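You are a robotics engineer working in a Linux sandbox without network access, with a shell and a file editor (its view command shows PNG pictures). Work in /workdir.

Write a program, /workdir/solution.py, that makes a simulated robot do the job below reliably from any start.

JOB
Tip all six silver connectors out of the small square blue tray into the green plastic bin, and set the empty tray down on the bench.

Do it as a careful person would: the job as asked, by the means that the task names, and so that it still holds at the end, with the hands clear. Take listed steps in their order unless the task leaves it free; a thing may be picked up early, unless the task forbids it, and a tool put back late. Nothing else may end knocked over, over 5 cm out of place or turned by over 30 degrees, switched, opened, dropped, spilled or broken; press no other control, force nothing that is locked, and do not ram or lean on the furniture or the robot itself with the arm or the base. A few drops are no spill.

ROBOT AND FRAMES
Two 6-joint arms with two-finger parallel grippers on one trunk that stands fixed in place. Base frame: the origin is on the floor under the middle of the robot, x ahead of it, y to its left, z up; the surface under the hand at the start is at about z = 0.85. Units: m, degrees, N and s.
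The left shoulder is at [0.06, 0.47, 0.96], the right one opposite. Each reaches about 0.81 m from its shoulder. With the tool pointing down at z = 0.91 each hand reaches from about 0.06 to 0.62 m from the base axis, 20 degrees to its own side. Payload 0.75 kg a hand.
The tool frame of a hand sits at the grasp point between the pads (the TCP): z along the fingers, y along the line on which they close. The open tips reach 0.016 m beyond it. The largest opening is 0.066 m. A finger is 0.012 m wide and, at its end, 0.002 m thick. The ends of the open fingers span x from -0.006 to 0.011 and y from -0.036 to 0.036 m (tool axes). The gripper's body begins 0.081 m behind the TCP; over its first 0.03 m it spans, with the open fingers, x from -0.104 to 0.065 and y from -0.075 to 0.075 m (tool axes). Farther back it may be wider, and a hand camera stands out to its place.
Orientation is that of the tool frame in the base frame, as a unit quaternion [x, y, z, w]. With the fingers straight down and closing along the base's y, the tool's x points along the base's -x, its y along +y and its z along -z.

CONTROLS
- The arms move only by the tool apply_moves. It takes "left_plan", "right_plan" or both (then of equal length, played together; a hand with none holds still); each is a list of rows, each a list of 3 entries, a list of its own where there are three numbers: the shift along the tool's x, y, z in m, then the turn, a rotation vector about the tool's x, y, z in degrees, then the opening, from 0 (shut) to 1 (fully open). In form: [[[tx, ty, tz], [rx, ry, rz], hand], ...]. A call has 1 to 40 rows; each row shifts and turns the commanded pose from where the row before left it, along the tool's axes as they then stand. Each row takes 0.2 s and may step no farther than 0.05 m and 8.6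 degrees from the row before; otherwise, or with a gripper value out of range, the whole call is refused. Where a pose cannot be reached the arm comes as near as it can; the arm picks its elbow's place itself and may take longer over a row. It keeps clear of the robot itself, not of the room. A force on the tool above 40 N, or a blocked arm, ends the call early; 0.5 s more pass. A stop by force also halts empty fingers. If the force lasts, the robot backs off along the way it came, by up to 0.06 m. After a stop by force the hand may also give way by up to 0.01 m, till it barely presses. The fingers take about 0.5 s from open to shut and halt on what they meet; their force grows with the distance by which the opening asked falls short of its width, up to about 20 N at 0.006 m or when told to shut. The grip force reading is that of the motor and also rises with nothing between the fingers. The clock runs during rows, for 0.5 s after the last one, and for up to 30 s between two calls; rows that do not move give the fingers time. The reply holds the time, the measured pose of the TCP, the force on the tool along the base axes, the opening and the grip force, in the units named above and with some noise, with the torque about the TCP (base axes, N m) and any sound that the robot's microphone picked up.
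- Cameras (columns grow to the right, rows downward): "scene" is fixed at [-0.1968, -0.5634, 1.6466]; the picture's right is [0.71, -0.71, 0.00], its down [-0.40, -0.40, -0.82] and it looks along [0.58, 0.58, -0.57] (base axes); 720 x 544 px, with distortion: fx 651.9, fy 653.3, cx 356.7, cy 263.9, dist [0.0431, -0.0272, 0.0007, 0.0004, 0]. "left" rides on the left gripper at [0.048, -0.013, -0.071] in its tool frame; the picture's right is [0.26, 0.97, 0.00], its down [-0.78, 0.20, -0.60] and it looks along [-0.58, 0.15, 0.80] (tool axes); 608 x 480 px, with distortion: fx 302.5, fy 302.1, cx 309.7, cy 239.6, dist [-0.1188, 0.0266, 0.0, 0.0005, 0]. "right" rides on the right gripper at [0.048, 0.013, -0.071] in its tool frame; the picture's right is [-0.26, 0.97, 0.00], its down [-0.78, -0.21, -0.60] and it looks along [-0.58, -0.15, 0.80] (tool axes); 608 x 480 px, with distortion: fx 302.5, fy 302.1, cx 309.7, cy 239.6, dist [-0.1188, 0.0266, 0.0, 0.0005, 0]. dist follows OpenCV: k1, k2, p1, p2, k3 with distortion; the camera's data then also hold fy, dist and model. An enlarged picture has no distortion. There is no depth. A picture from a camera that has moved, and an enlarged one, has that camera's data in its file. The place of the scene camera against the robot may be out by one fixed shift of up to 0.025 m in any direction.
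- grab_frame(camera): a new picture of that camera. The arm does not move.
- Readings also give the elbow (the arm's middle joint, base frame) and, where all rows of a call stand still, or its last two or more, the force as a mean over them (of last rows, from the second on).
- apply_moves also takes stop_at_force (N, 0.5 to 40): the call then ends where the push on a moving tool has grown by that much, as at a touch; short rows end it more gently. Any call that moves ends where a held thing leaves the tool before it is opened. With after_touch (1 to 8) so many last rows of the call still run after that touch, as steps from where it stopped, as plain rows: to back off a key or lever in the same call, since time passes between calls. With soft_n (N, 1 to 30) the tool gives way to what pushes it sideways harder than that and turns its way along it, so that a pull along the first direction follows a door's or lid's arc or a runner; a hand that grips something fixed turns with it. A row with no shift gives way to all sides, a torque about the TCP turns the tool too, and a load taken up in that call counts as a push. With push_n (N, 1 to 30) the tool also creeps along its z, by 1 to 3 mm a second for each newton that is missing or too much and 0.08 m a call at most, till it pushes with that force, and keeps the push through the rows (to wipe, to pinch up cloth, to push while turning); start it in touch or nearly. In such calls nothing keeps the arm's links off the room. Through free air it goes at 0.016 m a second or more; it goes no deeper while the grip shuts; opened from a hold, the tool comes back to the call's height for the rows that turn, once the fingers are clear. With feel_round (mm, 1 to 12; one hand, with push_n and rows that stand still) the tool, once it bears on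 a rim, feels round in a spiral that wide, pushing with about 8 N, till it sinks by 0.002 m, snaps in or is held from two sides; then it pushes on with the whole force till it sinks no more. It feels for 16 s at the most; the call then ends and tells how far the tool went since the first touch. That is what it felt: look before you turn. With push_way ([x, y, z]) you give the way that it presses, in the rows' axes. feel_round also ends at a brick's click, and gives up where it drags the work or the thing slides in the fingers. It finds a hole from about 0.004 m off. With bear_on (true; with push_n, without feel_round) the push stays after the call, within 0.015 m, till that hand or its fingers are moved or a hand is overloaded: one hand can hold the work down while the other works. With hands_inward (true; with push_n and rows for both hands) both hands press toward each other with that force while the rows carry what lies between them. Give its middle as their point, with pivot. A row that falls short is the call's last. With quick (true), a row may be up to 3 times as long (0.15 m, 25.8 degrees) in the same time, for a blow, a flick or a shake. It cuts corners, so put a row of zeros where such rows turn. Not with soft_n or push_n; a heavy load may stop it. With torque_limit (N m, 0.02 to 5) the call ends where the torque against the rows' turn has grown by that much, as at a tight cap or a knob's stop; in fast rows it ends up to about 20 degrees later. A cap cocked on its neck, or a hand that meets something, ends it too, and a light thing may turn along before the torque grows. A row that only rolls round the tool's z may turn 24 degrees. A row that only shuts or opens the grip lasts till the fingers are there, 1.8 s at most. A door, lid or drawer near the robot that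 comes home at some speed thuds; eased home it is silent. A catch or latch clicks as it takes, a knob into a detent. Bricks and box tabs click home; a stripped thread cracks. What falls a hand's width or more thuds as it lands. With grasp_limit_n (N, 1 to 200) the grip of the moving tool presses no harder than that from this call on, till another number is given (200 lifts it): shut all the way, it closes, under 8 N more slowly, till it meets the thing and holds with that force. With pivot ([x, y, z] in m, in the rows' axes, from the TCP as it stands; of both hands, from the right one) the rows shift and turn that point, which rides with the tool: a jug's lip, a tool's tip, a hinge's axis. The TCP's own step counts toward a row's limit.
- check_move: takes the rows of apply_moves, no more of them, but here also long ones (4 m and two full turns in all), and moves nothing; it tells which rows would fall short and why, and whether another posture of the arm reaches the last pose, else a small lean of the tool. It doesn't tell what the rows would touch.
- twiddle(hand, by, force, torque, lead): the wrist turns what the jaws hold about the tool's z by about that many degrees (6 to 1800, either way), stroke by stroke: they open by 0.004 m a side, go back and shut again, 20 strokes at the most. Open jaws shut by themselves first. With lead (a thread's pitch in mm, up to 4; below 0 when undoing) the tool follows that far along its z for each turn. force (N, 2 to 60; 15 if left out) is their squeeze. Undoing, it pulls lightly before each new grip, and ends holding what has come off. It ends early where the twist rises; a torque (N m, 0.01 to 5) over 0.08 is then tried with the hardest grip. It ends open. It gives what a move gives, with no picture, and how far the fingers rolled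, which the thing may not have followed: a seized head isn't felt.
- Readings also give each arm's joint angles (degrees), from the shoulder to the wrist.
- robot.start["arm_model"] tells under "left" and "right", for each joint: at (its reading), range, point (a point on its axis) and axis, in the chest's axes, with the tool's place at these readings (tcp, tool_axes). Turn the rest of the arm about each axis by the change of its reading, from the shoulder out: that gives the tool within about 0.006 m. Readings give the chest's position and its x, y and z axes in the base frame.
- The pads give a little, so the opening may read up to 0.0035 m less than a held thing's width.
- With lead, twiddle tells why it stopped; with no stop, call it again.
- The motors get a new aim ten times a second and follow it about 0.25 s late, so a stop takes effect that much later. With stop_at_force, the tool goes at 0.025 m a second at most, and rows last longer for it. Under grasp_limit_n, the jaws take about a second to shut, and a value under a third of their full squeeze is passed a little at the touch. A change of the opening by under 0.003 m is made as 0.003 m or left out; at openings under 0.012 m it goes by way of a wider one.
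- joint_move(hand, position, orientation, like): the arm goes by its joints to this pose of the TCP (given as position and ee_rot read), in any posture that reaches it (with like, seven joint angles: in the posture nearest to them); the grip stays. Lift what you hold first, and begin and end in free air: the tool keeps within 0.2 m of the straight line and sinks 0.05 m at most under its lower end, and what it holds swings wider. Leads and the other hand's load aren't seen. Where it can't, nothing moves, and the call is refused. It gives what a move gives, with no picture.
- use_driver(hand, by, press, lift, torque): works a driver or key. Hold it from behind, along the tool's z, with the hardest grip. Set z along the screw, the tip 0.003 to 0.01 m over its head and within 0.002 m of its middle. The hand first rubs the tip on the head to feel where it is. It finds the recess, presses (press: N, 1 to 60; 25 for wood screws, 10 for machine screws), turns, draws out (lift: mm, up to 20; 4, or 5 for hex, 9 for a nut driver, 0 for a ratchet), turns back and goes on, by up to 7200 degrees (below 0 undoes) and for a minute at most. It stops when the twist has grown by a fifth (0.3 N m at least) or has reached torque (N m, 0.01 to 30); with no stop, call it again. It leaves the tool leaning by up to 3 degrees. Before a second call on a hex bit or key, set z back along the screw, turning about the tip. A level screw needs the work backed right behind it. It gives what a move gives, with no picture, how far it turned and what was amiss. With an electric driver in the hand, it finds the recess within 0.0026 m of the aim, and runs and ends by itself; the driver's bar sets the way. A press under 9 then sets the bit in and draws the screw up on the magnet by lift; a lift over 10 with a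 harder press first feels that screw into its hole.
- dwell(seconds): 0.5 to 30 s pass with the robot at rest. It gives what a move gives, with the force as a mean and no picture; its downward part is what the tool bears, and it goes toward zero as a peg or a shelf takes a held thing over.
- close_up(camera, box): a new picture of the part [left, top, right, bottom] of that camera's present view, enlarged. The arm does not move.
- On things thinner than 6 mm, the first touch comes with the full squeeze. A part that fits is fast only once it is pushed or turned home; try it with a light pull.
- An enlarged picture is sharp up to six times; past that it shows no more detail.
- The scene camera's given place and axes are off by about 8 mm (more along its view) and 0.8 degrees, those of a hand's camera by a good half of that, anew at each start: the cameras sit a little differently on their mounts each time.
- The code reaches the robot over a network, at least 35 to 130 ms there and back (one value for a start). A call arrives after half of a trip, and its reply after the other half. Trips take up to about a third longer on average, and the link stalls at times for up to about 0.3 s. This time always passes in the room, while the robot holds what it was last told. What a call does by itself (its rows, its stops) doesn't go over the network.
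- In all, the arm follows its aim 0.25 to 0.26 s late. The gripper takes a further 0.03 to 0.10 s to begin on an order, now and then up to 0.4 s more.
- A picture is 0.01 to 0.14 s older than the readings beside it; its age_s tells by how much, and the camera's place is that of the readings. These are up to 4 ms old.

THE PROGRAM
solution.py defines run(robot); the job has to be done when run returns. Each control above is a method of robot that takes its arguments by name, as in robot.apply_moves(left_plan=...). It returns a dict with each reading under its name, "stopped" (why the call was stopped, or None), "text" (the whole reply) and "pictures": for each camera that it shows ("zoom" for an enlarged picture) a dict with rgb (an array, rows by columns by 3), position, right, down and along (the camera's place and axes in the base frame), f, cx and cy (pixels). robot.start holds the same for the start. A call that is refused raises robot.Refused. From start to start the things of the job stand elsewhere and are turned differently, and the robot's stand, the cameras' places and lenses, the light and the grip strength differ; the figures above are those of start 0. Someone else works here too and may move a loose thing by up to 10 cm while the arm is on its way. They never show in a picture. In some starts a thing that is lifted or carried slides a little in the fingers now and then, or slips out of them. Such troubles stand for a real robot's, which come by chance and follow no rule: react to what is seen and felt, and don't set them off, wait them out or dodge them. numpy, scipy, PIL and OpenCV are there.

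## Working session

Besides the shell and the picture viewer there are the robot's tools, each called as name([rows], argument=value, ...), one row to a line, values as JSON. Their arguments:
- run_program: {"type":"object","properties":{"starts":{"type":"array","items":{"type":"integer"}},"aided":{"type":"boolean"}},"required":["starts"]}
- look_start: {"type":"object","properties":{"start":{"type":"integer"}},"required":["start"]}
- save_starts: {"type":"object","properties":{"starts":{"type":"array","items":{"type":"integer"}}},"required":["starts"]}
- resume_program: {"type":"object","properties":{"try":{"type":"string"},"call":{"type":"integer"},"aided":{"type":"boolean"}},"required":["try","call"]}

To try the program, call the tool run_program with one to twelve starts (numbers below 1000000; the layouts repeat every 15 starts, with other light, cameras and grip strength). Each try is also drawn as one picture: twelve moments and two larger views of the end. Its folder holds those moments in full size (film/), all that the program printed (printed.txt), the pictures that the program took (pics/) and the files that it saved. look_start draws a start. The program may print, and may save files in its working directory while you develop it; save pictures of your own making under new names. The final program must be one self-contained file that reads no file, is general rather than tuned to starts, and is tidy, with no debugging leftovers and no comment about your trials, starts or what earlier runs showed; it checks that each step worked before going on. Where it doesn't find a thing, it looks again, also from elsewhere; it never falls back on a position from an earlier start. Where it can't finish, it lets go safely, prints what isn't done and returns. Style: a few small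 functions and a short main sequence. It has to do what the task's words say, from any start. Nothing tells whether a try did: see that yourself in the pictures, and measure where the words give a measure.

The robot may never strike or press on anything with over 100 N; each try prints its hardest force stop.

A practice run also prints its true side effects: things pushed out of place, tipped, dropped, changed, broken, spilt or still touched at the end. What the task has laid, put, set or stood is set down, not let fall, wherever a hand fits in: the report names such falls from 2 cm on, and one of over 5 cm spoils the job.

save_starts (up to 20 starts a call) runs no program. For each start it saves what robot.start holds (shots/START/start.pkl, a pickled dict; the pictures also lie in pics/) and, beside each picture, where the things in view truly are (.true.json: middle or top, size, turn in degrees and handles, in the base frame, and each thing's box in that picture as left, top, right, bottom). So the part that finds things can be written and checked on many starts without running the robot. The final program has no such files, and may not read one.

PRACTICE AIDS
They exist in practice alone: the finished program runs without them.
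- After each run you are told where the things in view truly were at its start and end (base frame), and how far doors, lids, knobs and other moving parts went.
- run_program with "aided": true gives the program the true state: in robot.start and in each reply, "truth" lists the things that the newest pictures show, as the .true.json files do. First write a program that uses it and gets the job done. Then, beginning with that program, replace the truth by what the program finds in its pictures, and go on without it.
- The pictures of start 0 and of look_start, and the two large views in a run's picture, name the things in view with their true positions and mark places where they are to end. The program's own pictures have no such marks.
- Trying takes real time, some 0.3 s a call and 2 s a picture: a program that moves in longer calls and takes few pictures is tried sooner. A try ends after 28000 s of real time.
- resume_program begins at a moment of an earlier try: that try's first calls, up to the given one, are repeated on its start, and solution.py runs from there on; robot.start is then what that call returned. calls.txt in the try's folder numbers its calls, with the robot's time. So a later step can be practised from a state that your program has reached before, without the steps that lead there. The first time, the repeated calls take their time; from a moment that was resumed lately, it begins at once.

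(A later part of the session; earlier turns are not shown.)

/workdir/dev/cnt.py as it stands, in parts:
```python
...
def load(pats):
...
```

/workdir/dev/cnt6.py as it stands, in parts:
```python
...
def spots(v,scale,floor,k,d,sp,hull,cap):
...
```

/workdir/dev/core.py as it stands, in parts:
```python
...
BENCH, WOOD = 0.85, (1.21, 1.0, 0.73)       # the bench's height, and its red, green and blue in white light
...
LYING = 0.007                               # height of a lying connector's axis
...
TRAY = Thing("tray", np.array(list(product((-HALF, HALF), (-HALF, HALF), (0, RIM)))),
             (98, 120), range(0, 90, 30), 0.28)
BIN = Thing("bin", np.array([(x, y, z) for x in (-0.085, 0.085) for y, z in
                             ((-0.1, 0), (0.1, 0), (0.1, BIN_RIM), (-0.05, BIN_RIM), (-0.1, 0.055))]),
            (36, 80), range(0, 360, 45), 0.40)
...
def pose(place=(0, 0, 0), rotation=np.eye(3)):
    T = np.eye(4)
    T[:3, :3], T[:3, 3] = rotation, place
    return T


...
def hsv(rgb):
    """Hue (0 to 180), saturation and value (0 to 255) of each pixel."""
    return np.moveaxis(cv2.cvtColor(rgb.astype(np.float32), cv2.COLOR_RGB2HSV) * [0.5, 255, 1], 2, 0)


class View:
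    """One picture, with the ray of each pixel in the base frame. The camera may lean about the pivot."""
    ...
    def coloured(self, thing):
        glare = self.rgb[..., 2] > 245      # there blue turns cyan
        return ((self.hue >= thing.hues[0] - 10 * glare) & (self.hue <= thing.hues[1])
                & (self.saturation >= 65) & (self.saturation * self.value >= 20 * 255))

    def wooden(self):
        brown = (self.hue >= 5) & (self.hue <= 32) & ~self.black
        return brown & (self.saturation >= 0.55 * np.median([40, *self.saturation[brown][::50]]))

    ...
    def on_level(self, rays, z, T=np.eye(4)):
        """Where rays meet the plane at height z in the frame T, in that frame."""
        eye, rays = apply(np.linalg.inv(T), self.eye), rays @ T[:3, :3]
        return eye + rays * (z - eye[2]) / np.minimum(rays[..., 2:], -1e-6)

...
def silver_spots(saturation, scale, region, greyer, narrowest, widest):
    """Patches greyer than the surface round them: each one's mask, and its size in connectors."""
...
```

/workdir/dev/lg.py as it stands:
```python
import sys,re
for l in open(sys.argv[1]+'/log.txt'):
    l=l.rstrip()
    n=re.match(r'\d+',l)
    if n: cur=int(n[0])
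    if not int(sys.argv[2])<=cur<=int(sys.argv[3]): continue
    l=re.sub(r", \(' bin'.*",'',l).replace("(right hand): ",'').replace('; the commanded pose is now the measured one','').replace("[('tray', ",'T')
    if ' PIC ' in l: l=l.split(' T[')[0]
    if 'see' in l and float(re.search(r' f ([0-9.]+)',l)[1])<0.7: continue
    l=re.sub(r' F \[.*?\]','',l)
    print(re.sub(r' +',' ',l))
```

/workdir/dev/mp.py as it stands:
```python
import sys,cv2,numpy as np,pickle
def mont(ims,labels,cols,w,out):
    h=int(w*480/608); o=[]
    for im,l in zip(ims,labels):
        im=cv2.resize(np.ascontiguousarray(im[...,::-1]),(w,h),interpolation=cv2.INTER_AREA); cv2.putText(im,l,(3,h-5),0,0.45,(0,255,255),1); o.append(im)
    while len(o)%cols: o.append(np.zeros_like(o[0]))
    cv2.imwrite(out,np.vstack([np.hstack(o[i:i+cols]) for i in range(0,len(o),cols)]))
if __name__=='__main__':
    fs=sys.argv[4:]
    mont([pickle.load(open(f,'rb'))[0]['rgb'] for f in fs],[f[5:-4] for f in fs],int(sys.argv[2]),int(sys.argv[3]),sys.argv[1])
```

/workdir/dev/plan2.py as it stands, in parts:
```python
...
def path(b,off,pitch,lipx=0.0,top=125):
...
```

```bash
cd /workdir && python dev/sl.py 01? 02? 2>&1 | cut -c1-220
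```

```text
010_start22 19 carry_to_bin no truth
010_start23 19 carry_to_bin no truth
010_start23 34 carry_to_bin no truth
010_start24 19 carry_to_bin no truth
010_start24 34 carry_to_bin no truth
010_start26 19 carry_to_bin no truth
012_start28 19 carry_to_bin row 6 of 9 moved [ -3 -11   0] yaw 1.0 tilt 0 in 6 -> 6 out []
013_start4 53 run row 6 of 8 moved [-5 -8  0] yaw 0.0 tilt 0 in 6 -> 6 out []
015_start40 19 carry_to_bin row 6 of 10 moved [-6 -4  0] yaw 1.0 tilt 0 in 6 -> 6 out []
015_start42 19 carry_to_bin row 8 of 10 moved [ -3 -22   0] yaw 0.0 tilt 0 in 6 -> 6 out []
015_start44 19 carry_to_bin row 7 of 10 moved [ -2 -11   0] yaw 3.0 tilt 0 in 6 -> 6 out []
015_start49 21 carry_to_bin row 9 of 10 moved [  1 -40   0] yaw -1.0 tilt 0 in 6 -> 6 out [[1, 3]]
015_start49 36 carry_to_bin row 8 of 10 moved [ -2 -28   0] yaw 1.0 tilt 0 in 6 -> 6 out []
015_start49 59 set_down row 13 of 16 moved [  2 135   0] yaw 8.0 tilt 0 in 6 -> 0 out []
017_start43 19 carry_to_bin row 5 of 10 moved [-6 -3  0] yaw 1.0 tilt 0 in 6 -> 6 out []
017_start43 34 carry_to_bin row 10 of 10 moved [  6 -67   0] yaw 3.0 tilt 0 in 6 -> 4 out [[2, 8], [-2, 6]]
017_start49 21 carry_to_bin row 8 of 10 moved [ -1 -32   0] yaw -3.0 tilt 0 in 6 -> 5 out []
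017_start58 19 carry_to_bin row 8 of 10 moved [ -1 -20   0] yaw -4.0 tilt 0 in 6 -> 6 out []
018_start43 22 carry_to_bin row 5 of 11 moved [ 16 -30   0] yaw 12.0 tilt 0 in 6 -> 1 out [[2, 11], [2, 21], [-4, 15], [-1, 11], [-7, 12]]
018_start43 36 carry_to_bin row 8 of 10 moved [  5 -25   0] yaw -5.0 tilt 0 in 1 -> 1 out [[2, 14], [2, 23], [-4, 18], [-1, 13], [-8, 14]]
018_start43 109 return_stray row 3 of 9 moved [0 3 0] yaw 0.0 tilt 0 in 1 -> 0 out [[2, 14], [2, 23], [-4, 17], [-1, 13], [-8, 14]]
019_start63 19 carry_to_bin row 8 of 10 moved [ -2 -24   0] yaw 0.0 tilt 0 in 6 -> 6 out []
024_start72 22 carry_to_bin row 8 of 11 moved [60 28  0] yaw 38.0 tilt 0 in 6 -> 2 out [[-2, 12], [-6, 17], [-14, 15], [-8, 2]]
024_start80 19 lift row 10 of 10 moved [  7 -74   0] yaw 2.0 tilt 0 in 6 -> 2 out [[3, 19], [4, 12], [-10, -2], [1, 8]]
024_start80 169 lift row 7 of 10 moved [ -3 -13   0] yaw -1.0 tilt 0 in 4 -> 4 out []
024_start83 19 lift row 7 of 10 moved [ -1 -20   0] yaw -1.0 tilt 0 in 6 -> 6 out []
024_start85 71 lift row 6 of 10 moved [-6 -5  0] yaw 1.0 tilt 0 in 0 -> 0 out []
024_start85 88 set_down row 1 of 1 moved [69 29  0] yaw -16.0 tilt 0 in 0 -> 0 out []
024_start85 104 lift row 10 of 10 moved [16  6 10] yaw 34.0 tilt 11 in 0 -> 0 out []
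024_start85 118 lift row 6 of 10 moved [-16  -8   0] yaw 2.0 tilt 8 in 0 -> 0 out []
024_start85 133 lift row 9 of 10 moved [-40 -15 -10] yaw 12.0 tilt 0 in 0 -> 0 out []
024_start87 21 lift row 6 of 10 moved [-2 -8  0] yaw 3.0 tilt 0 in 6 -> 6 out []
024_start88 19 lift row 7 of 10 moved [ -4 -15   0] yaw 2.0 tilt 0 in 6 -> 6 out []
76 21
```

```bash
cd /workdir && cat > dev/sl2.py <<'E'
import sys,glob,re,pickle,numpy as np
def P(l):
    m=re.match(r'(\d+) [\d.]+ r (\w+) (\d+) (\[.*?\]) trail \[(.*?)\] o ([\d.]+) F (\[.*?\])',l)
    if m:
        t=re.search(r"\('tray', (\[.*?\]), (.*?), (.*?)\)",l)
        return dict(n=int(m[1]),who=m[2],rows=int(m[3]),p=np.array(eval(m[4])),o=float(m[6]),slip='left the tool' in l,t=t and (np.array(eval(t[1])),float(t[2]),float(t[3])))
out=[]
for d in sorted(sum([glob.glob(f'/workdir/runs/{a}_*') for a in sys.argv[1:]],[])):
    try: T=open(d+'/log.txt').read(); L=[x for x in map(P,T.split('\n')) if x]
    except FileNotFoundError: continue
    for i,(a,b) in enumerate(zip(L,L[1:])):
        if a['who']=='grip' and 0<a['o']<0.005 and b['who'] in('lift','carry_to_bin') and not b['slip'] and a['t'] and b['t'] and b['p'][2]>1:
            rel=lambda x:x['t'][0]-x['p']
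            later=''
            seq=[]
            for c in L[i+2:]:
                if c['slip']: later=f"SLIP {c['who']} {c['n']}"; break
                if c['who']=='grip' and c['o']>0.01: break
                if c['t'] and c['t'][2]<30: seq.append(int(c['t'][2]))
            out.append((d.split('/')[-1],b['n'],((rel(b)-rel(a))*1000).round().astype(int).tolist(),'yaw',(b['t'][1]-a['t'][1]+180)%360-180,'tilt',b['t'][2],'o',a['o'],b['o'],seq,later))
print(len(out))
for o in out:
    if o[-1] or o[6]>3 or abs(o[2][2])>6 or max(o[-2]+[0])>5: print(*o)
E
python dev/sl2.py 01[2-9] 02?; grep -A3 "^20 PIC" runs/024_start72/log.txt | cut -c1-200; grep -A3 "^20 PIC" runs/018_start43/log.txt | cut -c1-200;  python dev/lg.py runs/015_start49 50 60
```

```text
94
012_start28 34 [-2, -1, -3] yaw 1.0 tilt 2.0 o 0.0019 0.0019 [3, 1, 3, 7, 0] 
012_start29 19 [-2, 0, -4] yaw 0.0 tilt 3.0 o 0.0021 0.0021 [2, 7, 5, 1, 0] 
012_start32 19 [5, -2, 3] yaw -1.0 tilt 2.0 o 0.002 0.002 [5, 11, 13, 12, 0] 
012_start33 19 [1, -1, -4] yaw -1.0 tilt 4.0 o 0.002 0.002 [2, 4, 2, 1, 0] 
012_start36 19 [-7, 2, -8] yaw 2.0 tilt 3.0 o 0.0021 0.0021 [3, 4, 2, 1, 2] 
012_start37 19 [0, -2, -4] yaw 0.0 tilt 3.0 o 0.0021 0.0021 [3, 5, 6, 8, 0] 
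012_start38 19 [6, -3, 2] yaw 1.0 tilt 6.0 o 0.0022 0.0022 [8, 9, 11, 11, 0] 
012_start39 19 [-5, 1, -6] yaw 1.0 tilt 3.0 o 0.0021 0.002 [5, 6, 2, 1, 1] 
015_start40 34 [-5, 2, -3] yaw 1.0 tilt 2.0 o 0.0022 0.0022 [0, 2, 5, 7, 0] 
015_start41 19 [-4, -3, -7] yaw 1.0 tilt 4.0 o 0.002 0.002 [3, 2, 6, 9, 0] 
015_start42 34 [-6, 3, -4] yaw 2.0 tilt 2.0 o 0.0022 0.0022 [1, 7, 8, 9, 0] 
015_start43 19 [-1, -2, -3] yaw 0.0 tilt 3.0 o 0.002 0.002 [3, 5, 10, 13, 0] 
015_start46 19 [0, 2, -2] yaw 1.0 tilt 2.0 o 0.002 0.002 [1, 8, 8, 8, 0] 
015_start48 19 [0, -2, -5] yaw -1.0 tilt 4.0 o 0.0022 0.0022 [3, 8, 3, 4, 0] 
015_start49 51 [1, -1, -1] yaw 0.0 tilt 2.0 o 0.0022 0.0022 [4, 12] SLIP set_down 59
015_start51 19 [-7, 3, -8] yaw 2.0 tilt 3.0 o 0.0023 0.0023 [3, 7, 1, 2, 1] 
017_start43 50 [-1, -2, -8] yaw 0.0 tilt 3.0 o 0.002 0.002 [2, 7, 5, 3, 0] 
017_start48 19 [1, 0, -4] yaw -1.0 tilt 4.0 o 0.0022 0.0022 [2, 3, 2, 1, 0] 
017_start49 36 [0, -2, -2] yaw -1.0 tilt 2.0 o 0.0022 0.0022 [2, 5, 4, 6, 0] 
017_start63 19 [1, -1, -4] yaw -1.0 tilt 4.0 o 0.0019 0.0019 [2, 3, 3, 4, 0] 
018_start43 19 [0, -2, -3] yaw 0.0 tilt 3.0 o 0.002 0.002 [] SLIP carry_to_bin 22
018_start43 51 [-1, -1, -5] yaw 1.0 tilt 3.0 o 0.002 0.002 [3, 7, 8, 10, 0] 
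020_start64 180 [0, -1, 1] yaw 0.0 tilt 1.0 o 0.0021 0.0021 [4, 2, 10, 13, 0] 
021_start66 25 [-6, 2, -9] yaw 2.0 tilt 3.0 o 0.0021 0.002 [2, 3, 9, 12, 0] 
021_start68 42 [3, 3, 4] yaw -1.0 tilt 1.0 o 0.002 0.002 [4, 7, 6, 6, 0] 
021_start69 27 [-5, 1, -7] yaw 0.0 tilt 3.0 o 0.0021 0.0021 [4, 6, 2, 1, 1] 
021_start70 27 [-4, 2, -4] yaw 1.0 tilt 2.0 o 0.0019 0.0019 [4, 6, 1, 1, 0] 
022_start71 19 [-4, -3, -7] yaw 0.0 tilt 4.0 o 0.0022 0.0022 [4, 10, 4, 0] 
023_start71 19 [-4, -3, -7] yaw 0.0 tilt 3.0 o 0.0022 0.0022 [4, 2, 6, 0] 
023_start71 112 [-4, -3, -14] yaw 1.0 tilt 5.0 o 0.0022 0.0022 [6, 8, 0] 
023_start72 34 [-1, 0, -16] yaw 0.0 tilt 18.0 o 0.0021 0.0067 [] 
023_start72 51 [-2, 2, -11] yaw 0.0 tilt 14.0 o 0.0034 0.0021 [12, 12, 14, 0] 
024_start102 19 [-4, 3, -3] yaw 1.0 tilt 2.0 o 0.0019 0.0019 [4, 13, 14, 15, 0] 
024_start72 19 [-5, 3, -5] yaw 1.0 tilt 2.0 o 0.0023 0.0021 [] SLIP carry_to_bin 22
024_start81 19 [-7, 2, -9] yaw 2.0 tilt 3.0 o 0.0024 0.0024 [2, 4, 2, 2, 0] 
024_start83 34 [7, -2, 5] yaw -1.0 tilt 3.0 o 0.002 0.002 [3, 5, 7, 6, 0] 
024_start84 19 [-5, 1, -7] yaw 1.0 tilt 3.0 o 0.0019 0.0019 [1, 6, 10, 12, 0] 
024_start85 19 [-4, 2, -8] yaw 1.0 tilt 5.0 o 0.0023 0.0021 [2, 3, 8, 10, 0] 
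024_start85 45 [-4, 2, -3] yaw 1.0 tilt 2.0 o 0.0023 0.0021 [3, 2, 5, 10, 0] 
024_start85 86 [6, 2, -37] yaw -2.0 tilt 30.0 o 0.0021 0.0085 [] SLIP set_down 88
024_start86 19 [-5, -3, -7] yaw 1.0 tilt 3.0 o 0.0024 0.0024 [4, 5, 2, 1, 0] 
024_start88 34 [-1, -1, -5] yaw 0.0 tilt 4.0 o 0.002 0.002 [6, 10, 12, 13, 0] 
026_start72 194 [-4, 8, -3] yaw 1.0 tilt 2.0 o 0.0021 0.0021 [4, 3, 6, 8, 0] 
026_start85 53 [-4, 3, -5] yaw 1.0 tilt 2.0 o 0.0021 0.0021 [5, 6, 1, 3, 0] 
026_start90 19 [-1, 4, -5] yaw 1.0 tilt 3.0 o 0.0022 0.0022 [28, 0] 
026_start90 326 [0, 7, 2] yaw 2.0 tilt 0.0 o 0.0019 0.0019 [1, 4, 8, 9, 0] 
20 PIC right lift [('tray', [0.346, -0.095, 1.011], -179.0, 2), (' bin', [0.289, 0.197, 0.905], 12.0, 0)]
     see tray [ 0.3437 -0.087   1.0105] yaw 0.3 lean [-0.2  2.3] e 0.43 f 0.98 b 0.00 tip [ 14.4 -54.    3.7]
21 PIC left moved [('tray', [0.346, -0.095, 1.011], -179.0, 2), (' bin', [0.289, 0.197, 0.905], 12.0, 0)]
     see bin [0.2934 0.207  0.8538] yaw 14.8 lean [-0.8  0.4] e 1.00 f 0.98 b 0.01
20 PIC right check_hold [('tray', [0.4, -0.1, 1.009], -180.0, 3), (' bin', [0.335, 0.198, 0.905], -170.0, 0)]
     see tray [ 0.4013 -0.0996  0.9986] yaw -1.9 lean [-4.2  4.9] e 0.55 f 0.95 tip [  7.7 -50.5   8.5]
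21 PIC left moved [('tray', [0.4, -0.1, 1.009], -180.0, 3), (' bin', [0.335, 0.198, 0.905], -170.0, 0)]
     see bin [0.3352 0.2044 0.8478] yaw -168.0 lean [-0.3 -0.2] e 0.86 f 0.96
50 58.0 r grip 3 [0.5513, -0.3743, 0.8705] trail [ 3 3 10] o 0.0022 T[0.55, -0.318, 0.858], 180.0, 0)
51 60.6 r carry_to_bin 10 [0.5507, -0.3729, 1.0288] trail [ -1 1 -17] o 0.0022 T[0.55, -0.318, 1.015], 180.0, 2)
52 PIC right check_hold
 see tray [ 0.5565 -0.3222 1.0019] yaw -2.1 lean [-5.8 2.1] e 0.46 f 0.98 tip [ 2.7 -49.2 9.5]
53 PIC left moved
 see bin [0.4879 0.1002 0.8466] yaw 90.5 lean [0.8 4.9] e 1.00 f 0.98
54 64.9 r carry_to_bin 16 [0.5337, 0.0079, 1.0434] trail [-1 0 -3] o 0.0022 T[0.507, 0.056, 1.024], -151.0, 4)
55 PIC left moved
 see bin [0.488 0.1003 0.8464] yaw 90.5 lean [0.8 4.9] e 0.90 f 0.94
56 73.5 r tip_out 39 [0.4273, 0.1317, 1.1045] trail [-1 2 -5] o 0.002 thud, thud, thud, thud T[0.464, 0.116, 1.068], -109.0, 119)
57 74.8 r grip 3 [0.4271, 0.1318, 1.1048] trail [-1 2 -5] o 0.002 T[0.463, 0.116, 1.069], -109.0, 119)
58 80.2 r tip_out 24 [0.5353, 0.0123, 1.0407] trail [ 1 4 -25] o 0.002 T[0.51, 0.06, 1.01], -151.0, 12)
59 83.8 r set_down 16 [0.5485, -0.2815, 1.0412] trail [-3 93 -4] o 0.0 stopped in row 13 the held thing left the tool T[0.551, -0.183, 0.858], -172.0, 0)
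60 86.0 r find 8 [0.4964, -0.3078, 1.0435] trail [0 0 4] o 0.0658 T[0.551, -0.183, 0.858], -172.0, 0)
```

```bash
cd /workdir && grep -E "PIC right (spot_stray|pick_up)|stray |sgrip|count " runs/026_start85/log.txt | cut -c1-90 | sed -e "s/\[('tray.*//" | tr '\n' ';' | sed 's/  */ /g'; echo; echo; grep -E "PIC right (spot_stray|pick_up)|stray |sgrip|count " runs/026_start72/log.txt | cut -c1-90 | sed -e "s/\[('tray.*//" | tr '\n' ';' | sed 's/  */ /g' | cut -c1-6000
```

```text
 count 4; count 4;80 112.0 r spot_stray 8 [0.3713, -0.2636, 1.0421] trail [ 0 -2 1] o 0.066 F [-14.0, -9.8,;81 PIC right spot_stray ;82 113.3 r spot_stray 3 [0.3843, -0.3491, 1.0311] trail [ 5 3 -10] o 0.066 F [17.9, 7.5;83 PIC right spot_stray ;84 115.4 r spot_stray 6 [0.3655, -0.1706, 1.0373] trail [ 1 -1 -3] o 0.066 F [-15.3, -16.3;85 PIC right spot_stray ;86 117.7 r spot_stray 8 [0.3921, -0.4396, 1.0323] trail [ 2 3 -8] o 0.066 F [18.5, 2.4, 4;87 PIC right spot_stray ;88 119.6 r spot_stray 6 [0.2803, -0.2742, 1.0326] trail [ 0 -2 -8] o 0.066 F [1.4, 2.1, -2;89 PIC right spot_stray ; stray [ 0.396 -0.224] err [ 1 15 0] area 255 in tool [-154 -29 149];90 121.0 r spot_stray 3 [0.3529, -0.2242, 1.0442] trail [-3 0 -4] o 0.066 F [-13.3, -10.9;91 PIC right spot_stray ;92 122.6 r spot_stray 4 [0.4614, -0.2527, 1.04] trail [ 0 1 -1] o 0.066 F [-22.1, -11.8, ;93 PIC right spot_stray ; stray [ 0.395 -0.24 ] err [ 0 -1 0] area 281 in tool [ 20 41 189];94 124.1 r spot_stray 4 [0.3601, -0.2384, 1.0378] trail [ 5 0 -11] o 0.066 F [16.9, 12.;95 PIC right spot_stray ;96 125.6 r spot_stray 4 [0.2916, -0.3547, 1.0352] trail [ 3 6 -6] o 0.066 F [12.0, 7.5, 5;97 PIC right spot_stray ;98 127.5 r spot_stray 6 [0.4672, -0.3434, 1.0396] trail [-2 2 -1] o 0.066 F [-19.9, -5.9,;99 PIC right spot_stray ; stray [ 0.576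 -0.436] err [ 139 -173 0] area 447 in tool [-114 -116 165];100 129.1 r spot_stray 3 [0.5249, -0.413, 1.0455] trail [-1 2 1] o 0.066 F [-17.7, -1.1,;101 PIC right spot_stray ;102 131.8 r spot_stray 10 [0.2792, -0.1813, 1.0323] trail [ 3 0 -8] o 0.066 F [1.6, -0.6,;103 PIC right spot_stray ;104 133.5 r spot_stray 5 [0.4371, -0.1712, 1.0362] trail [-4 -1 -4] o 0.066 F [-20.9, -17.;105 PIC right spot_stray ; stray [ 0.405 -0.237] err [10 2 0] area 219 in tool [ 49 -34 185];106 134.8 r spot_stray 3 [0.3687, -0.2327, 1.035] trail [ 3 3 -13] o 0.066 F [16.3, 13.;107 PIC right spot_stray ;108 136.5 r spot_stray 5 [0.3494, -0.0888, 1.039] trail [ 0 0 -1] o 0.066 F [-16.4, -22.5;109 PIC right spot_stray ;110 139.4 r spot_stray 11 [0.3046, -0.4448, 1.0357] trail [ 4 3 -5] o 0.066 F [15.7, 1.7,;111 PIC right spot_stray ;112 141.3 r spot_stray 6 [0.4776, -0.4353, 1.0384] trail [-2 2 -2] o 0.066 F [-21.2, -1.5;113 PIC right spot_stray ;114 144.5 r spot_stray 12 [0.2715, -0.0878, 1.0372] trail [ 0 -1 -4] o 0.066 F [-11.2, -20;115 PIC right spot_stray ;116 146.2 r spot_stray 5 [0.4124, -0.1027, 1.0367] trail [-2 -3 -3] o 0.066 F [-18.1, -18.;117 PIC right spot_stray ;118 147.8 r spot_stray 4 [0.3294, -0.0235, 1.0346] trail [ 1 -2 -5] o 0.066 F [-10.0, -18.;119 PIC right spot_stray ;120 149.1 r spot_stray 3 [0.2586, -0.0177, 1.0205] trail [ 5 2 -19] o 0.066 F [11.5, 26;121 PIC right spot_stray ;122 150.8 r spot_stray 5 [0.3937, -0.0324, 1.0367] trail [-1 -1 -3] o 0.066 F [-16.6, -21.;123 PIC right spot_stray ;

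 count 0; count 0;62 80.8 r spot_stray 8 [0.3104, -0.2578, 1.0432] trail [-3 -4 1] o 0.0659 F [-9.5, -8.1, ;63 PIC right spot_stray ; stray [ 0.369 -0.216] err [ 6 -4 0] area 285 in tool [-104 0 170]; stray [ 0.349 -0.213] err [ 7 -4 0] area 239 in tool [-90 15 172]; stray [ 0.39 -0.223] err [11 3 0] area 492 in tool [-117 -18 168]; stray [ 0.361 -0.184] err [ 6 -4 0] area 236 in tool [-116 31 167]; stray [ 0.385 -0.158] err [ 7 -5 0] area 220 in tool [-150 38 161];64 82.1 r spot_stray 2 [0.3261, -0.2213, 1.0465] trail [-2 -3 -1] o 0.0659 F [-9.4, -10.1,;65 PIC right spot_stray ;66 83.1 r spot_stray 1 [0.3115, -0.2161, 1.0383] trail [ 4 1 -9] o 0.0659 F [11.7, 11.6, ;67 PIC right spot_stray ; stray [ 0.349 -0.212] err [ 7 -3 0] area 260 in tool [-67 -21 172]; sgrip closing 90 slant 40 open 0.039;70 PIC right pick_up ; stray [ 0.351 -0.198] err [ 9 11 0] area 383 in tool [32 15 78]; stray [ 0.385 -0.206] err [-5 5 0] area 969 in tool [ 6 8 100];72 PIC right pick_up ; stray [ 0.343 -0.207] err [1 2 0] area 86 in tool [23 -6 43]; stray [ 0.365 -0.17 ] err [10 10 0] area 354 in tool [ 5 31 57];74 PIC right pick_up ;79 98.2 r spot_stray 3 [0.3127, -0.2554, 1.042] trail [ 0 -2 -1] o 0.0659 F [-10.2, -9.0, ;80 PIC right spot_stray ; stray [ 0.369 -0.213] err [ 6 -1 0] area 290 in tool [-102 2 170]; stray [ 0.349 -0.209] err [7 0 0] area 248 in tool [-88 16 172]; stray [ 0.39 -0.22] err [ 0 -9 0] area 544 in tool [-114 -16 168]; stray [ 0.362 -0.181] err [ 7 -1 0] area 219 in tool [-114 31 167]; stray [ 0.386 -0.154] err [ 8 -1 0] area 208 in tool [-149 39 161];81 99.4 r spot_stray 2 [0.3269, -0.2179, 1.0466] trail [-1 -2 -1] o 0.0659 F [-9.5, -10.3,;82 PIC right spot_stray ;83 100.5 r spot_stray 1 [0.3123, -0.2116, 1.0382] trail [ 5 2 -9] o 0.0659 F [11.8, 11.4,;84 PIC right spot_stray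 ; stray [ 0.348 -0.209] err [6 0 0] area 248 in tool [-65 -21 172]; sgrip closing 120 slant 25 open 0.029;87 PIC right pick_up ; stray [ 0.351 -0.188] err [-4 -8 0] area 643 in tool [ 5 18 87]; stray [ 0.378 -0.21 ] err [-12 1 0] area 936 in tool [ -6 -14 92];89 PIC right pick_up ; stray [ 0.35 -0.195] err [ -5 -15 0] area 475 in tool [ 4 -4 50]; stray [ 0.371 -0.213] err [ 8 -1 0] area 516 in tool [ -4 -30 54];91 PIC right pick_up ; stray [ 0.345 -0.204] err [3 5 0] area 272 in tool [15 -7 33]; stray [ 0.36 -0.179] err [5 1 0] area 184 in tool [-8 6 43];94 113.0 r return_stray 11 [0.3645, -0.3265, 0.9292] trail [-1 3 -5] o 0.0095 F [10.8, 7.;95 114.8 r return_stray 6 [0.3682, -0.3289, 0.8853] trail [1 2 5] o 0.0095 F [-0.3, 1.9, 7;100 121.2 r spot_stray 2 [0.3131, -0.2558, 1.0428] trail [ 0 -2 0] o 0.0659 F [-8.8, -8.0;101 PIC right spot_stray ; stray [ 0.385 -0.216] err [-8 -4 0] area 811 in tool [-111 -11 169]; stray [ 0.37 -0.184] err [6 0 0] area 228 in tool [-119 23 167]; stray [ 0.386 -0.153] err [8 0 0] area 202 in tool [-149 40 162];102 122.4 r spot_stray 2 [0.3422, -0.2197, 1.0472] trail [-1 -2 0] o 0.0659 F [-10.1, -10;103 PIC right spot_stray ;104 123.6 r spot_stray 1 [0.3294, -0.191, 1.0469] trail [ 0 -1 -1] o 0.0659 F [-11.0, -12.;105 PIC right spot_stray ;106 124.7 r spot_stray 1 [0.3442, -0.1623, 1.0466] trail [ 0 -3 -1] o 0.0659 F [-10.5, -14;107 PIC right spot_stray ; stray [ 0.384 -0.153] err [6 0 0] area 228 in tool [-67 -21 181]; sgrip closing 30 slant 40 open 0.031;110 PIC right pick_up ; stray [ 0.385 -0.154] err [ 7 -1 0] area 287 in tool [32 -1 77];112 PIC right pick_up ; stray [ 0.385 -0.157] err [ 7 -4 0] area 254 in tool [16 -1 51];114 PIC right pick_up ; stray [ 0.385 -0.16 ] err [ 7 -7 0] area 241 in tool [13 -1 36];117 140.1 r return_stray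 14 [0.362, -0.3453, 0.9283] trail [ 0 2 -5] o 0.0137 F [7.9, 10.;118 141.9 r return_stray 6 [0.3636, -0.3475, 0.8859] trail [2 1 5] o 0.0137 F [-0.1, 2.2, ;123 149.7 r spot_stray 2 [0.3126, -0.2555, 1.0433] trail [ 0 -2 1] o 0.0659 F [-9.2, -8.9;124 PIC right spot_stray ;125 151.1 r spot_stray 3 [0.3312, -0.3392, 1.0383] trail [ 3 2 -4] o 0.0659 F [12.5, 7.1,;126 PIC right spot_stray ;127 153.1 r spot_stray 6 [0.3004, -0.1666, 1.0424] trail [ 0 -3 0] o 0.0659 F [-8.9, -12.;128 PIC right spot_stray ;129 155.5 r spot_stray 8 [0.3497, -0.4257, 1.0384] trail [ 2 3 -4] o 0.0659 F [13.7, 3.7,;130 PIC right spot_stray ;131 157.7 r spot_stray 6 [0.2237, -0.2747, 1.0427] trail [-1 -2 0] o 0.0659 F [-5.1, -8.4;132 PIC right spot_stray ;133 159.7 r spot_stray 6 [0.4003, -0.2368, 1.0436] trail [-2 0 1] o 0.0659 F [-13.1, -9.;134 PIC right spot_stray ; stray [ 0.368 -0.183] err [4 1 0] area 240 in tool [-32 65 183];135 161.1 r spot_stray 3 [0.3312, -0.1877, 1.0371] trail [ 5 0 -10] o 0.0659 F [14.1, 1;136 PIC right spot_stray ; stray [ 0.37 -0.184] err [6 0 0] area 216 in tool [-67 -23 170]; sgrip closing 45 slant 40 open 0.027;139 PIC right pick_up ;144 174.8 r spot_stray 4 [0.4008, -0.2398, 1.0429] trail [-1 -3 0] o 0.0659 F [-13.6, -10;145 PIC right spot_stray ;146 177.1 r spot_stray 6 [0.242, -0.3559, 1.0406] trail [ 3 2 -2] o 0.0659 F [8.8, 7.2, 2;147 PIC right spot_stray ;148 179.1 r spot_stray 6 [0.4153, -0.3264, 1.0435] trail [-3 1 1] o 0.0659 F [-13.8, -4.;149 PIC right spot_stray ;150 181.5 r spot_stray 8 [0.2149, -0.1833, 1.0364] trail [ 2 -1 -6] o 0.0659 F [-1.9, -3.8;151 PIC right spot_stray ;152 183.5 r spot_stray 6 [0.3852, -0.145, 1.0426] trail [-3 1 0] o 0.0659 F [-16.0, -16.;153 PIC right spot_stray ;154 185.1 r spot_stray 4 [0.2889, -0.0718, 1.042] trail [ 1 -1 -1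] o 0.0659 F [-11.4, -21.;155 PIC right spot_stray ;156 188.1 r spot_stray 11 [0.262, -0.4388, 1.0401] trail [ 3 2 -2] o 0.0659 F [10.9, 3.3,;157 PIC right spot_stray ;158 190.1 r spot_stray 6 [0.4333, -0.4166, 1.0438] trail [-3 0 1] o 0.0659 F [-13.0, -0.;159 PIC right spot_stray ; stray [ 0.475 -0.516] err [ 124 -164 -3] area 164 in tool [ -64 -103 178];160 191.5 r spot_stray 3 [0.4437, -0.4869, 1.0485] trail [-1 1 1] o 0.0659 F [-15.8, 1.2;161 PIC right spot_stray ;162 195.2 r spot_stray 14 [0.2029, -0.0925, 1.0421] trail [ 1 -3 0] o 0.0659 F [-5.8, -15;163 PIC right spot_stray ;
```

```bash
cd /workdir && python dev/mp.py /tmp/m.png 3 608 runs/026_start85/p081.pkl runs/026_start85/p093.pkl runs/026_start85/p095.pkl runs/026_start72/p065.pkl runs/026_start72/p124.pkl runs/026_start72/p139.pkl
```

```text
(no output)
```

View /tmp/m.png

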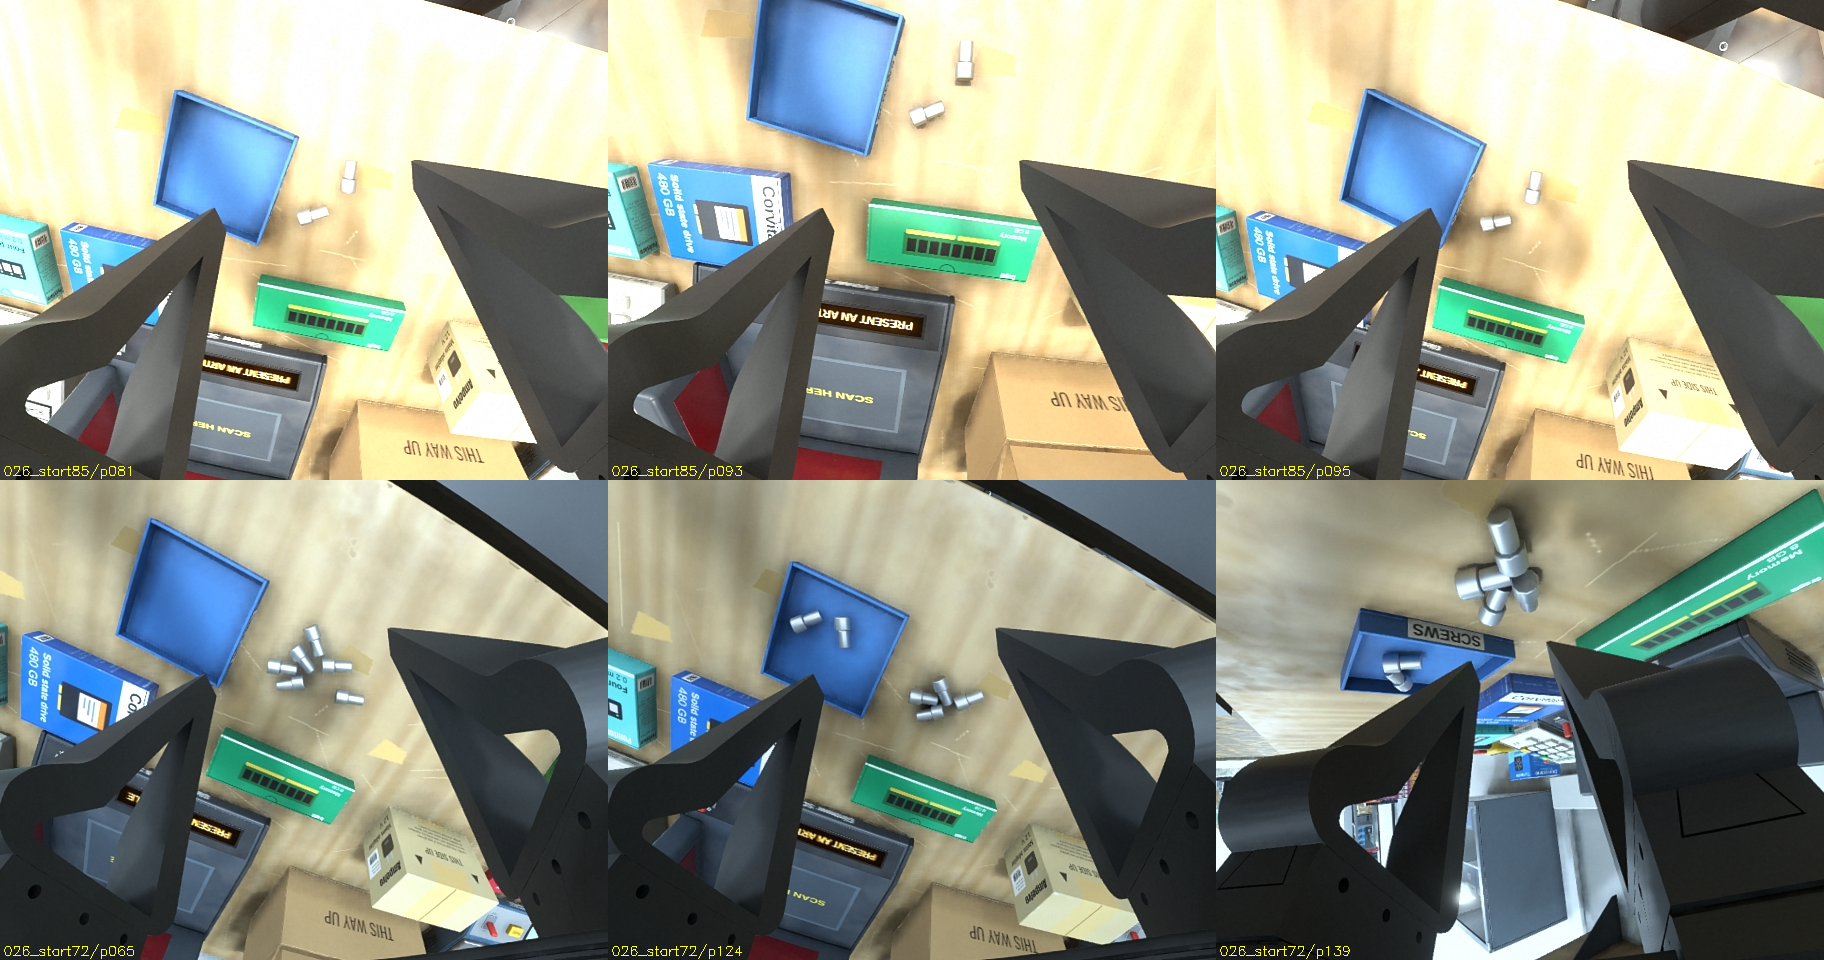

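```bash
cd /workdir && cat > /tmp/c2.py <<'E'
import sys, pickle, numpy as np, cv2
sys.path.insert(0,'dev')
from core import *
ims=[]
for f,place in [('026_start85/p081',(.415,-.25)),('026_start85/p091',(.415,-.25)),('026_start85/p095',(.415,-.25)),('026_start85/p107',(.415,-.25)),('026_start72/p065',(.375,-.2)),('026_start72/p124',(.375,-.2)),('026_start72/p139',(.375,-.2)),('026_start72/p074',(.35,-.2))]:
    p,t=pickle.load(open(f'runs/{f}.pkl','rb'))
    view=View(p); place=np.array([*place,0.857])
    points, scale = view.on_level(view.rays, BENCH + LYING), view.scale(pose(place))
    bench = view.wooden() & (np.linalg.norm(points - place, axis=-1) < 0.15)
    gains = WOOD / np.median(view.rgb[bench], axis=0)
    saturation = hsv(np.minimum(view.rgb * gains / gains.min(), 255))[1]
    print(f,'gains',gains/gains.min(),np.median(view.rgb[bench], axis=0))
    im=np.dstack([np.clip(saturation*2,0,255)]*3).astype(np.uint8)
    for spot, size in silver_spots(saturation, scale, ~view.black, 0.45, 0.003, 0.022):
        stray = points[spot]; im[spot,2]=255
        if np.linalg.norm(stray.mean(axis=0) - place) > .06: continue
        gap = cv2.distanceTransform((~spot).astype(np.uint8), cv2.DIST_L2, 3) / scale
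        ring = (gap > 0.003) & (gap < 0.012) & ~view.black
        print('  ', stray.mean(0).round(3), 'size %.2f'%size, 'bench %.2f'%((ring&bench).sum()/ring.sum()), 'dh %.1f'%(np.median(view.hue[ring & bench]) - np.median(view.hue[bench]) if (ring&bench).any() else 99), 'v %.2f'%(np.percentile(view.value[spot], 90)/np.median(view.value[bench])))
    y,x=np.unravel_index(np.linalg.norm(points-place,axis=-1).argmin(),scale and points.shape[:2]); r=int(0.07*scale)
    c=lambda a:cv2.resize(np.pad(a,((r,r),(r,r),(0,0)))[y:y+2*r,x:x+2*r],(225,225))
    ims.append(np.vstack([c(p['rgb'][...,::-1]),c(im)]))
cv2.imwrite('/tmp/m.png',np.hstack(ims))
E
python /tmp/c2.py
```

```text
026_start85/p081 gains [1.33924776 1.10837509 1.        ] [254.33307 253.97539 205.495  ]
   [ 0.401 -0.234  0.857] size 0.48 bench 0.95 dh -1.9 v 1.00
   [ 0.444 -0.256  0.857] size 0.50 bench 1.00 dh -9.7 v 1.00
026_start85/p091 gains [1.30908898 1.08399793 1.        ] [254.34859 253.85439 200.87967]
   [ 0.404 -0.231  0.857] size 0.49 bench 0.96 dh -7.2 v 1.00
   [ 0.444 -0.248  0.857] size 0.18 bench 0.87 dh -10.9 v 1.00
   [ 0.452 -0.261  0.857] size 0.16 bench 0.89 dh -11.0 v 1.00
026_start85/p095 gains [1.30429255 1.07965258 1.        ] [254.34528 253.93893 200.14105]
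   [ 0.401 -0.232  0.857] size 0.53 bench 0.98 dh -3.7 v 1.00
   [ 0.441 -0.248  0.857] size 0.18 bench 0.86 dh -10.6 v 1.00
   [ 0.449 -0.261  0.857] size 0.18 bench 0.91 dh -11.0 v 1.00
026_start85/p107 gains [1.30827704 1.08318494 1.        ] [254.38586 253.92456 200.7845 ]
   [ 0.401 -0.233  0.857] size 0.53 bench 0.94 dh -1.4 v 1.00
   [ 0.445 -0.256  0.857] size 0.49 bench 1.00 dh -10.5 v 1.00
026_start72/p065 gains [1.36225234 1.15882846 1.        ] [218.52081 212.29797 179.59236]
   [ 0.352 -0.224  0.857] size 0.50 bench 0.65 dh 1.3 v 1.17
   [ 0.372 -0.227  0.857] size 0.55 bench 0.49 dh 1.9 v 1.16
   [ 0.365 -0.196  0.857] size 0.43 bench 0.80 dh -0.4 v 1.17
   [ 0.393 -0.234  0.857] size 1.22 bench 0.79 dh 0.2 v 1.17
   [ 0.387 -0.172  0.857] size 0.34 bench 0.99 dh -1.1 v 1.17
026_start72/p124 gains [1.35331721 1.15222619 1.        ] [190.13347 184.55893 155.23715]
   [ 0.384 -0.226  0.857] size 3.41 bench 1.00 dh -0.1 v 1.29
026_start72/p139 gains [1.35803427 1.1465449  1.        ] [159.65666 156.28645 130.80829]
   [ 0.382 -0.21   0.857] size 2.98 bench 0.90 dh -0.5 v 1.60
026_start72/p074 gains [1.2694277  1.09768036 1.        ] [137.19513 131.12497 105.07131]
   [ 0.361 -0.177  0.857] size 0.52 bench 0.57 dh 0.7 v 1.45
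   [ 0.343 -0.211  0.857] size 0.15 bench 0.61 dh 0.7 v 1.50
   [ 0.395 -0.185  0.857] size 0.01 bench 0.35 dh 1.5 v 0.55
   [ 0.392 -0.229  0.857] size 0.15 bench 0.64 dh 0.9 v 1.80
   [ 0.403 -0.202  0.857] size 0.04 bench 0.39 dh 1.9 v 1.66
```

View /tmp/m.png

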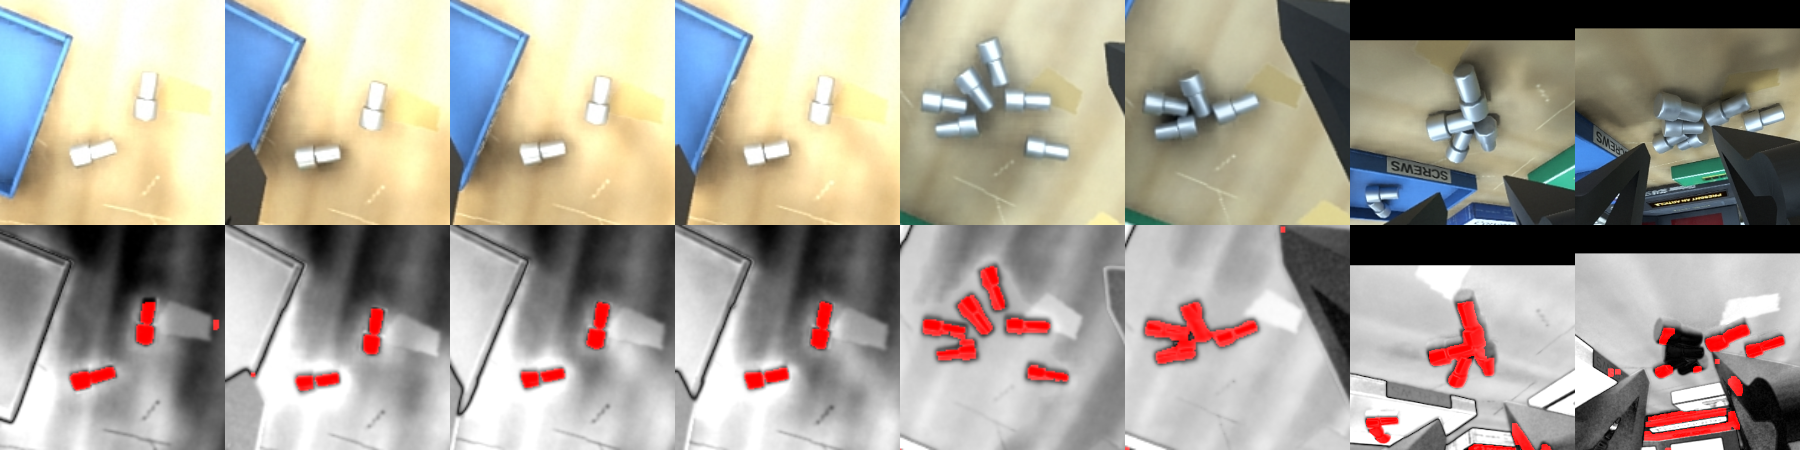

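```bash
cd /workdir && cat > dev/st4.py <<'E'
import sys,glob,pickle,re,numpy as np,cv2
sys.path.insert(0,'/workdir/dev')
from core import *
from multiprocessing import Pool
def job(a):
    f,kind=a
    p,t=pickle.load(open(f,'rb'))
    if not t: return []
    view=View(p)
    points=view.on_level(view.rays,BENCH+LYING)
    C=[np.array(x['centre']) for x in t if x['name']=='camera connector' and x['centre'][2] in (0.857,0.864)]
    place=points[215,310] if kind!='pick_up' else points[90,290]
    within=0.12 if kind!='pick_up' else 0.05
    scale=view.scale(pose(place))
    bench = view.wooden() & (np.linalg.norm(points - place, axis=-1) < 0.15)
    if not bench.any(): return []
    gains = WOOD / np.median(view.rgb[bench], axis=0)
    hue2,saturation,_ = hsv(np.minimum(view.rgb * gains / gains.min(), 255))
    out=[]; un=view.value<250
    for spot, size in silver_spots(saturation, scale, ~view.black, 0.45, 0.003, float(sys.argv[1])):
        stray = points[spot]; m=stray.mean(0)
        if np.linalg.norm(m - place) > within or size<0.12: continue
        gap = cv2.distanceTransform((~spot).astype(np.uint8), cv2.DIST_L2, 3) / scale
        ring = (gap > 0.003) & (gap < 0.012) & ~view.black
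        rb=ring&bench
        if rb.sum()<0.25*ring.sum() or not rb.any(): continue
        true=min([np.linalg.norm((x-m)[:2]) for x in C]+[1])<0.025
        md=lambda a,k: float(np.median(a[k])) if k.any() else np.nan
        thick=cv2.distanceTransform(spot.astype(np.uint8), cv2.DIST_L2, 3).max()/scale*2000
        y,x=np.argwhere(spot).mean(0).astype(int); r=int(0.04*scale)
        crop=cv2.resize(np.pad(p['rgb'],((r,r),(r,r),(0,0)))[y:y+2*r,x:x+2*r],(90,90))
        out.append(dict(f=f[14:-4],kind=kind,true=true,m=m,size=size,bench=rb.sum()/ring.sum(),green=(ring&view.coloured(BIN)).sum()/ring.sum(),blue=(ring&view.coloured(TRAY)).sum()/ring.sum(),
            dh=md(view.hue,rb)-md(view.hue,bench),dhu=md(view.hue,rb&un)-md(view.hue,bench&un),dh2=md(hue2,rb)-md(hue2,bench),v=np.percentile(view.value[spot],90)/md(view.value,bench),
            vr=md(view.value,rb)/md(view.value,bench),sr=md(saturation,rb)/md(saturation,bench),thick=thick,clip=1-un[bench].mean(),
            con=np.std(view.rgb[spot].mean(-1))/view.rgb[spot].mean(),sat=md(saturation,spot)/md(saturation,rb),crop=crop))
    return out
if __name__=='__main__':
    fs=[]
    for d in sorted(glob.glob('/workdir/runs/01[2-9]_*')+glob.glob('/workdir/runs/0[2-9]*')):
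        for l in open(d+'/log.txt'):
            m=re.search('PIC right (find_stray|find|spot_stray|pick_up)',l)
            if m: fs.append((f'{d}/p{int(l.split()[0]):03d}.pkl',m[1]))
    R=sum(Pool(2).map(job,fs),[])
    pickle.dump(R,open('/tmp/spots.pkl','wb')); print(len(fs),len(R))
E
time python dev/st4.py 0.03; cat > /tmp/a.py <<'E'
import pickle,numpy as np,cv2
np.set_printoptions(precision=2,suppress=True,linewidth=200)
R=pickle.load(open('/tmp/spots.pkl','rb'))
for near in (False,True):
  for t in (True,False):
    S=[r for r in R if r['true']==t and (r['kind']=='pick_up')==near and r['size']>0.19 and r['bench']>0.4]
    print('near',near,'true',t,len(S))
    for k in ('size','bench','dh','dhu','v','vr','sr','thick','con','sat'):
        print('   ',k.ljust(6),np.nanpercentile([r[k] for r in S],[0,1,5,25,50,75,95,99,100]))
F=[r for r in R if not r['true'] and r['size']>0.19 and r['bench']>0.4 and r['v']>.8][:120]
ims=[]
for r in F:
    im=r['crop'][...,::-1].copy(); cv2.putText(im,'%.1f %.0f'%(r['dhu'],r['thick']),(0,10),0,.38,(0,0,255)); ims.append(im)
ims+=[np.zeros((90,90,3),np.uint8)]*(-len(ims)%18)
cv2.imwrite('/tmp/m.png',np.vstack([np.hstack(ims[i:i+18]) for i in range(0,len(ims),18)]))
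E
python /tmp/a.py
```

```text
1003 1231
near False true True 545
    size   [0.19 0.22 0.32 0.44 0.53 0.64 1.9  3.98 5.05]
    bench  [0.4  0.5  0.57 0.79 0.97 1.   1.   1.   1.  ]
    dh     [-11.06  -9.6   -1.34  -0.53  -0.16   0.23   1.57   2.23   7.16]
    dhu    [-1.42 -1.35 -0.86 -0.41 -0.06  0.26  1.56  2.18  2.32]
    v      [0.74 0.84 0.99 1.07 1.15 1.25 1.41 1.48 1.55]
    vr     [0.45 0.54 0.62 0.76 0.87 0.94 0.99 1.04 1.09]
    sr     [0.79 0.89 0.93 1.   1.06 1.11 1.28 1.62 2.57]
    thick  [ 3.62  7.92  9.01 10.61 11.87 12.74 14.75 15.63 17.28]
    con    [0.02 0.03 0.09 0.15 0.19 0.23 0.28 0.3  0.35]
    sat    [0.02 0.03 0.08 0.15 0.2  0.23 0.3  0.33 0.36]
near False true False 148
    size   [ 0.19  0.19  0.21  0.28  0.61  1.94  6.67 10.78 30.06]
    bench  [0.4  0.41 0.42 0.52 0.64 0.82 1.   1.   1.  ]
    dh     [-5.41 -4.04 -1.94 -0.75  0.07  1.07  4.69  8.44  9.69]
    dhu    [-3.54 -2.35 -1.69 -0.68  0.05  0.89  2.86  4.52  5.01]
    v      [0.32 0.32 0.34 0.44 0.69 1.01 1.39 1.53 1.58]
    vr     [0.32 0.37 0.4  0.59 0.83 1.   1.12 1.17 1.28]
    sr     [0.59 0.62 0.72 0.85 0.99 1.1  1.19 1.43 1.65]
    thick  [ 4.3   4.37  5.33  8.4  10.88 16.51 22.56 24.2  26.42]
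    con    [0.   0.   0.   0.05 0.11 0.18 0.25 0.34 0.51]
    sat    [0.02 0.03 0.05 0.14 0.25 0.35 0.66 0.86 0.95]
near True true True 230
    size   [0.2  0.21 0.31 0.42 0.59 0.79 1.53 2.95 4.76]
    bench  [0.4  0.46 0.52 0.8  0.97 1.   1.   1.   1.  ]
    dh     [-1.03 -0.98 -0.63 -0.3  -0.12  0.06  0.62  2.34  2.92]
    dhu    [-1.03 -0.98 -0.63 -0.29 -0.1   0.09  0.58  2.34  2.92]
    v      [0.76 0.81 0.91 1.1  1.29 1.49 1.82 1.93 2.01]
    vr     [0.54 0.59 0.65 0.73 0.85 0.92 1.07 1.18 1.3 ]
    sr     [0.89 0.9  0.96 1.   1.02 1.05 1.09 1.14 1.17]
    thick  [ 5.63  7.7   8.54 10.11 11.95 13.56 15.99 19.72 22.82]
    con    [0.08 0.11 0.14 0.17 0.22 0.25 0.33 0.39 0.41]
    sat    [0.03 0.04 0.05 0.07 0.1  0.15 0.26 0.33 0.4 ]
near True true False 5
    size   [0.22 0.22 0.22 0.23 0.26 0.42 0.43 0.43 0.43]
    bench  [0.41 0.41 0.41 0.41 0.68 0.71 0.74 0.74 0.74]
    dh     [-0.39 -0.39 -0.39 -0.37  0.37  2.9   3.4   3.5   3.52]
    dhu    [-0.38 -0.38 -0.37 -0.36  0.37  2.91  3.41  3.51  3.53]
    v      [0.78 0.78 0.78 0.79 1.28 1.28 1.32 1.33 1.33]
    vr     [0.64 0.64 0.64 0.65 0.99 1.   1.02 1.02 1.02]
    sr     [0.85 0.85 0.85 0.86 0.99 0.99 1.03 1.03 1.03]
    thick  [ 7.36  7.36  7.36  7.36  9.1  12.01 12.38 12.46 12.48]
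    con    [0.02 0.02 0.02 0.05 0.21 0.23 0.28 0.29 0.29]
    sat    [0.07 0.08 0.1  0.24 0.25 0.29 0.32 0.32 0.32]
real	1m35.014s
user	3m3.683s
sys	0m4.172s
```

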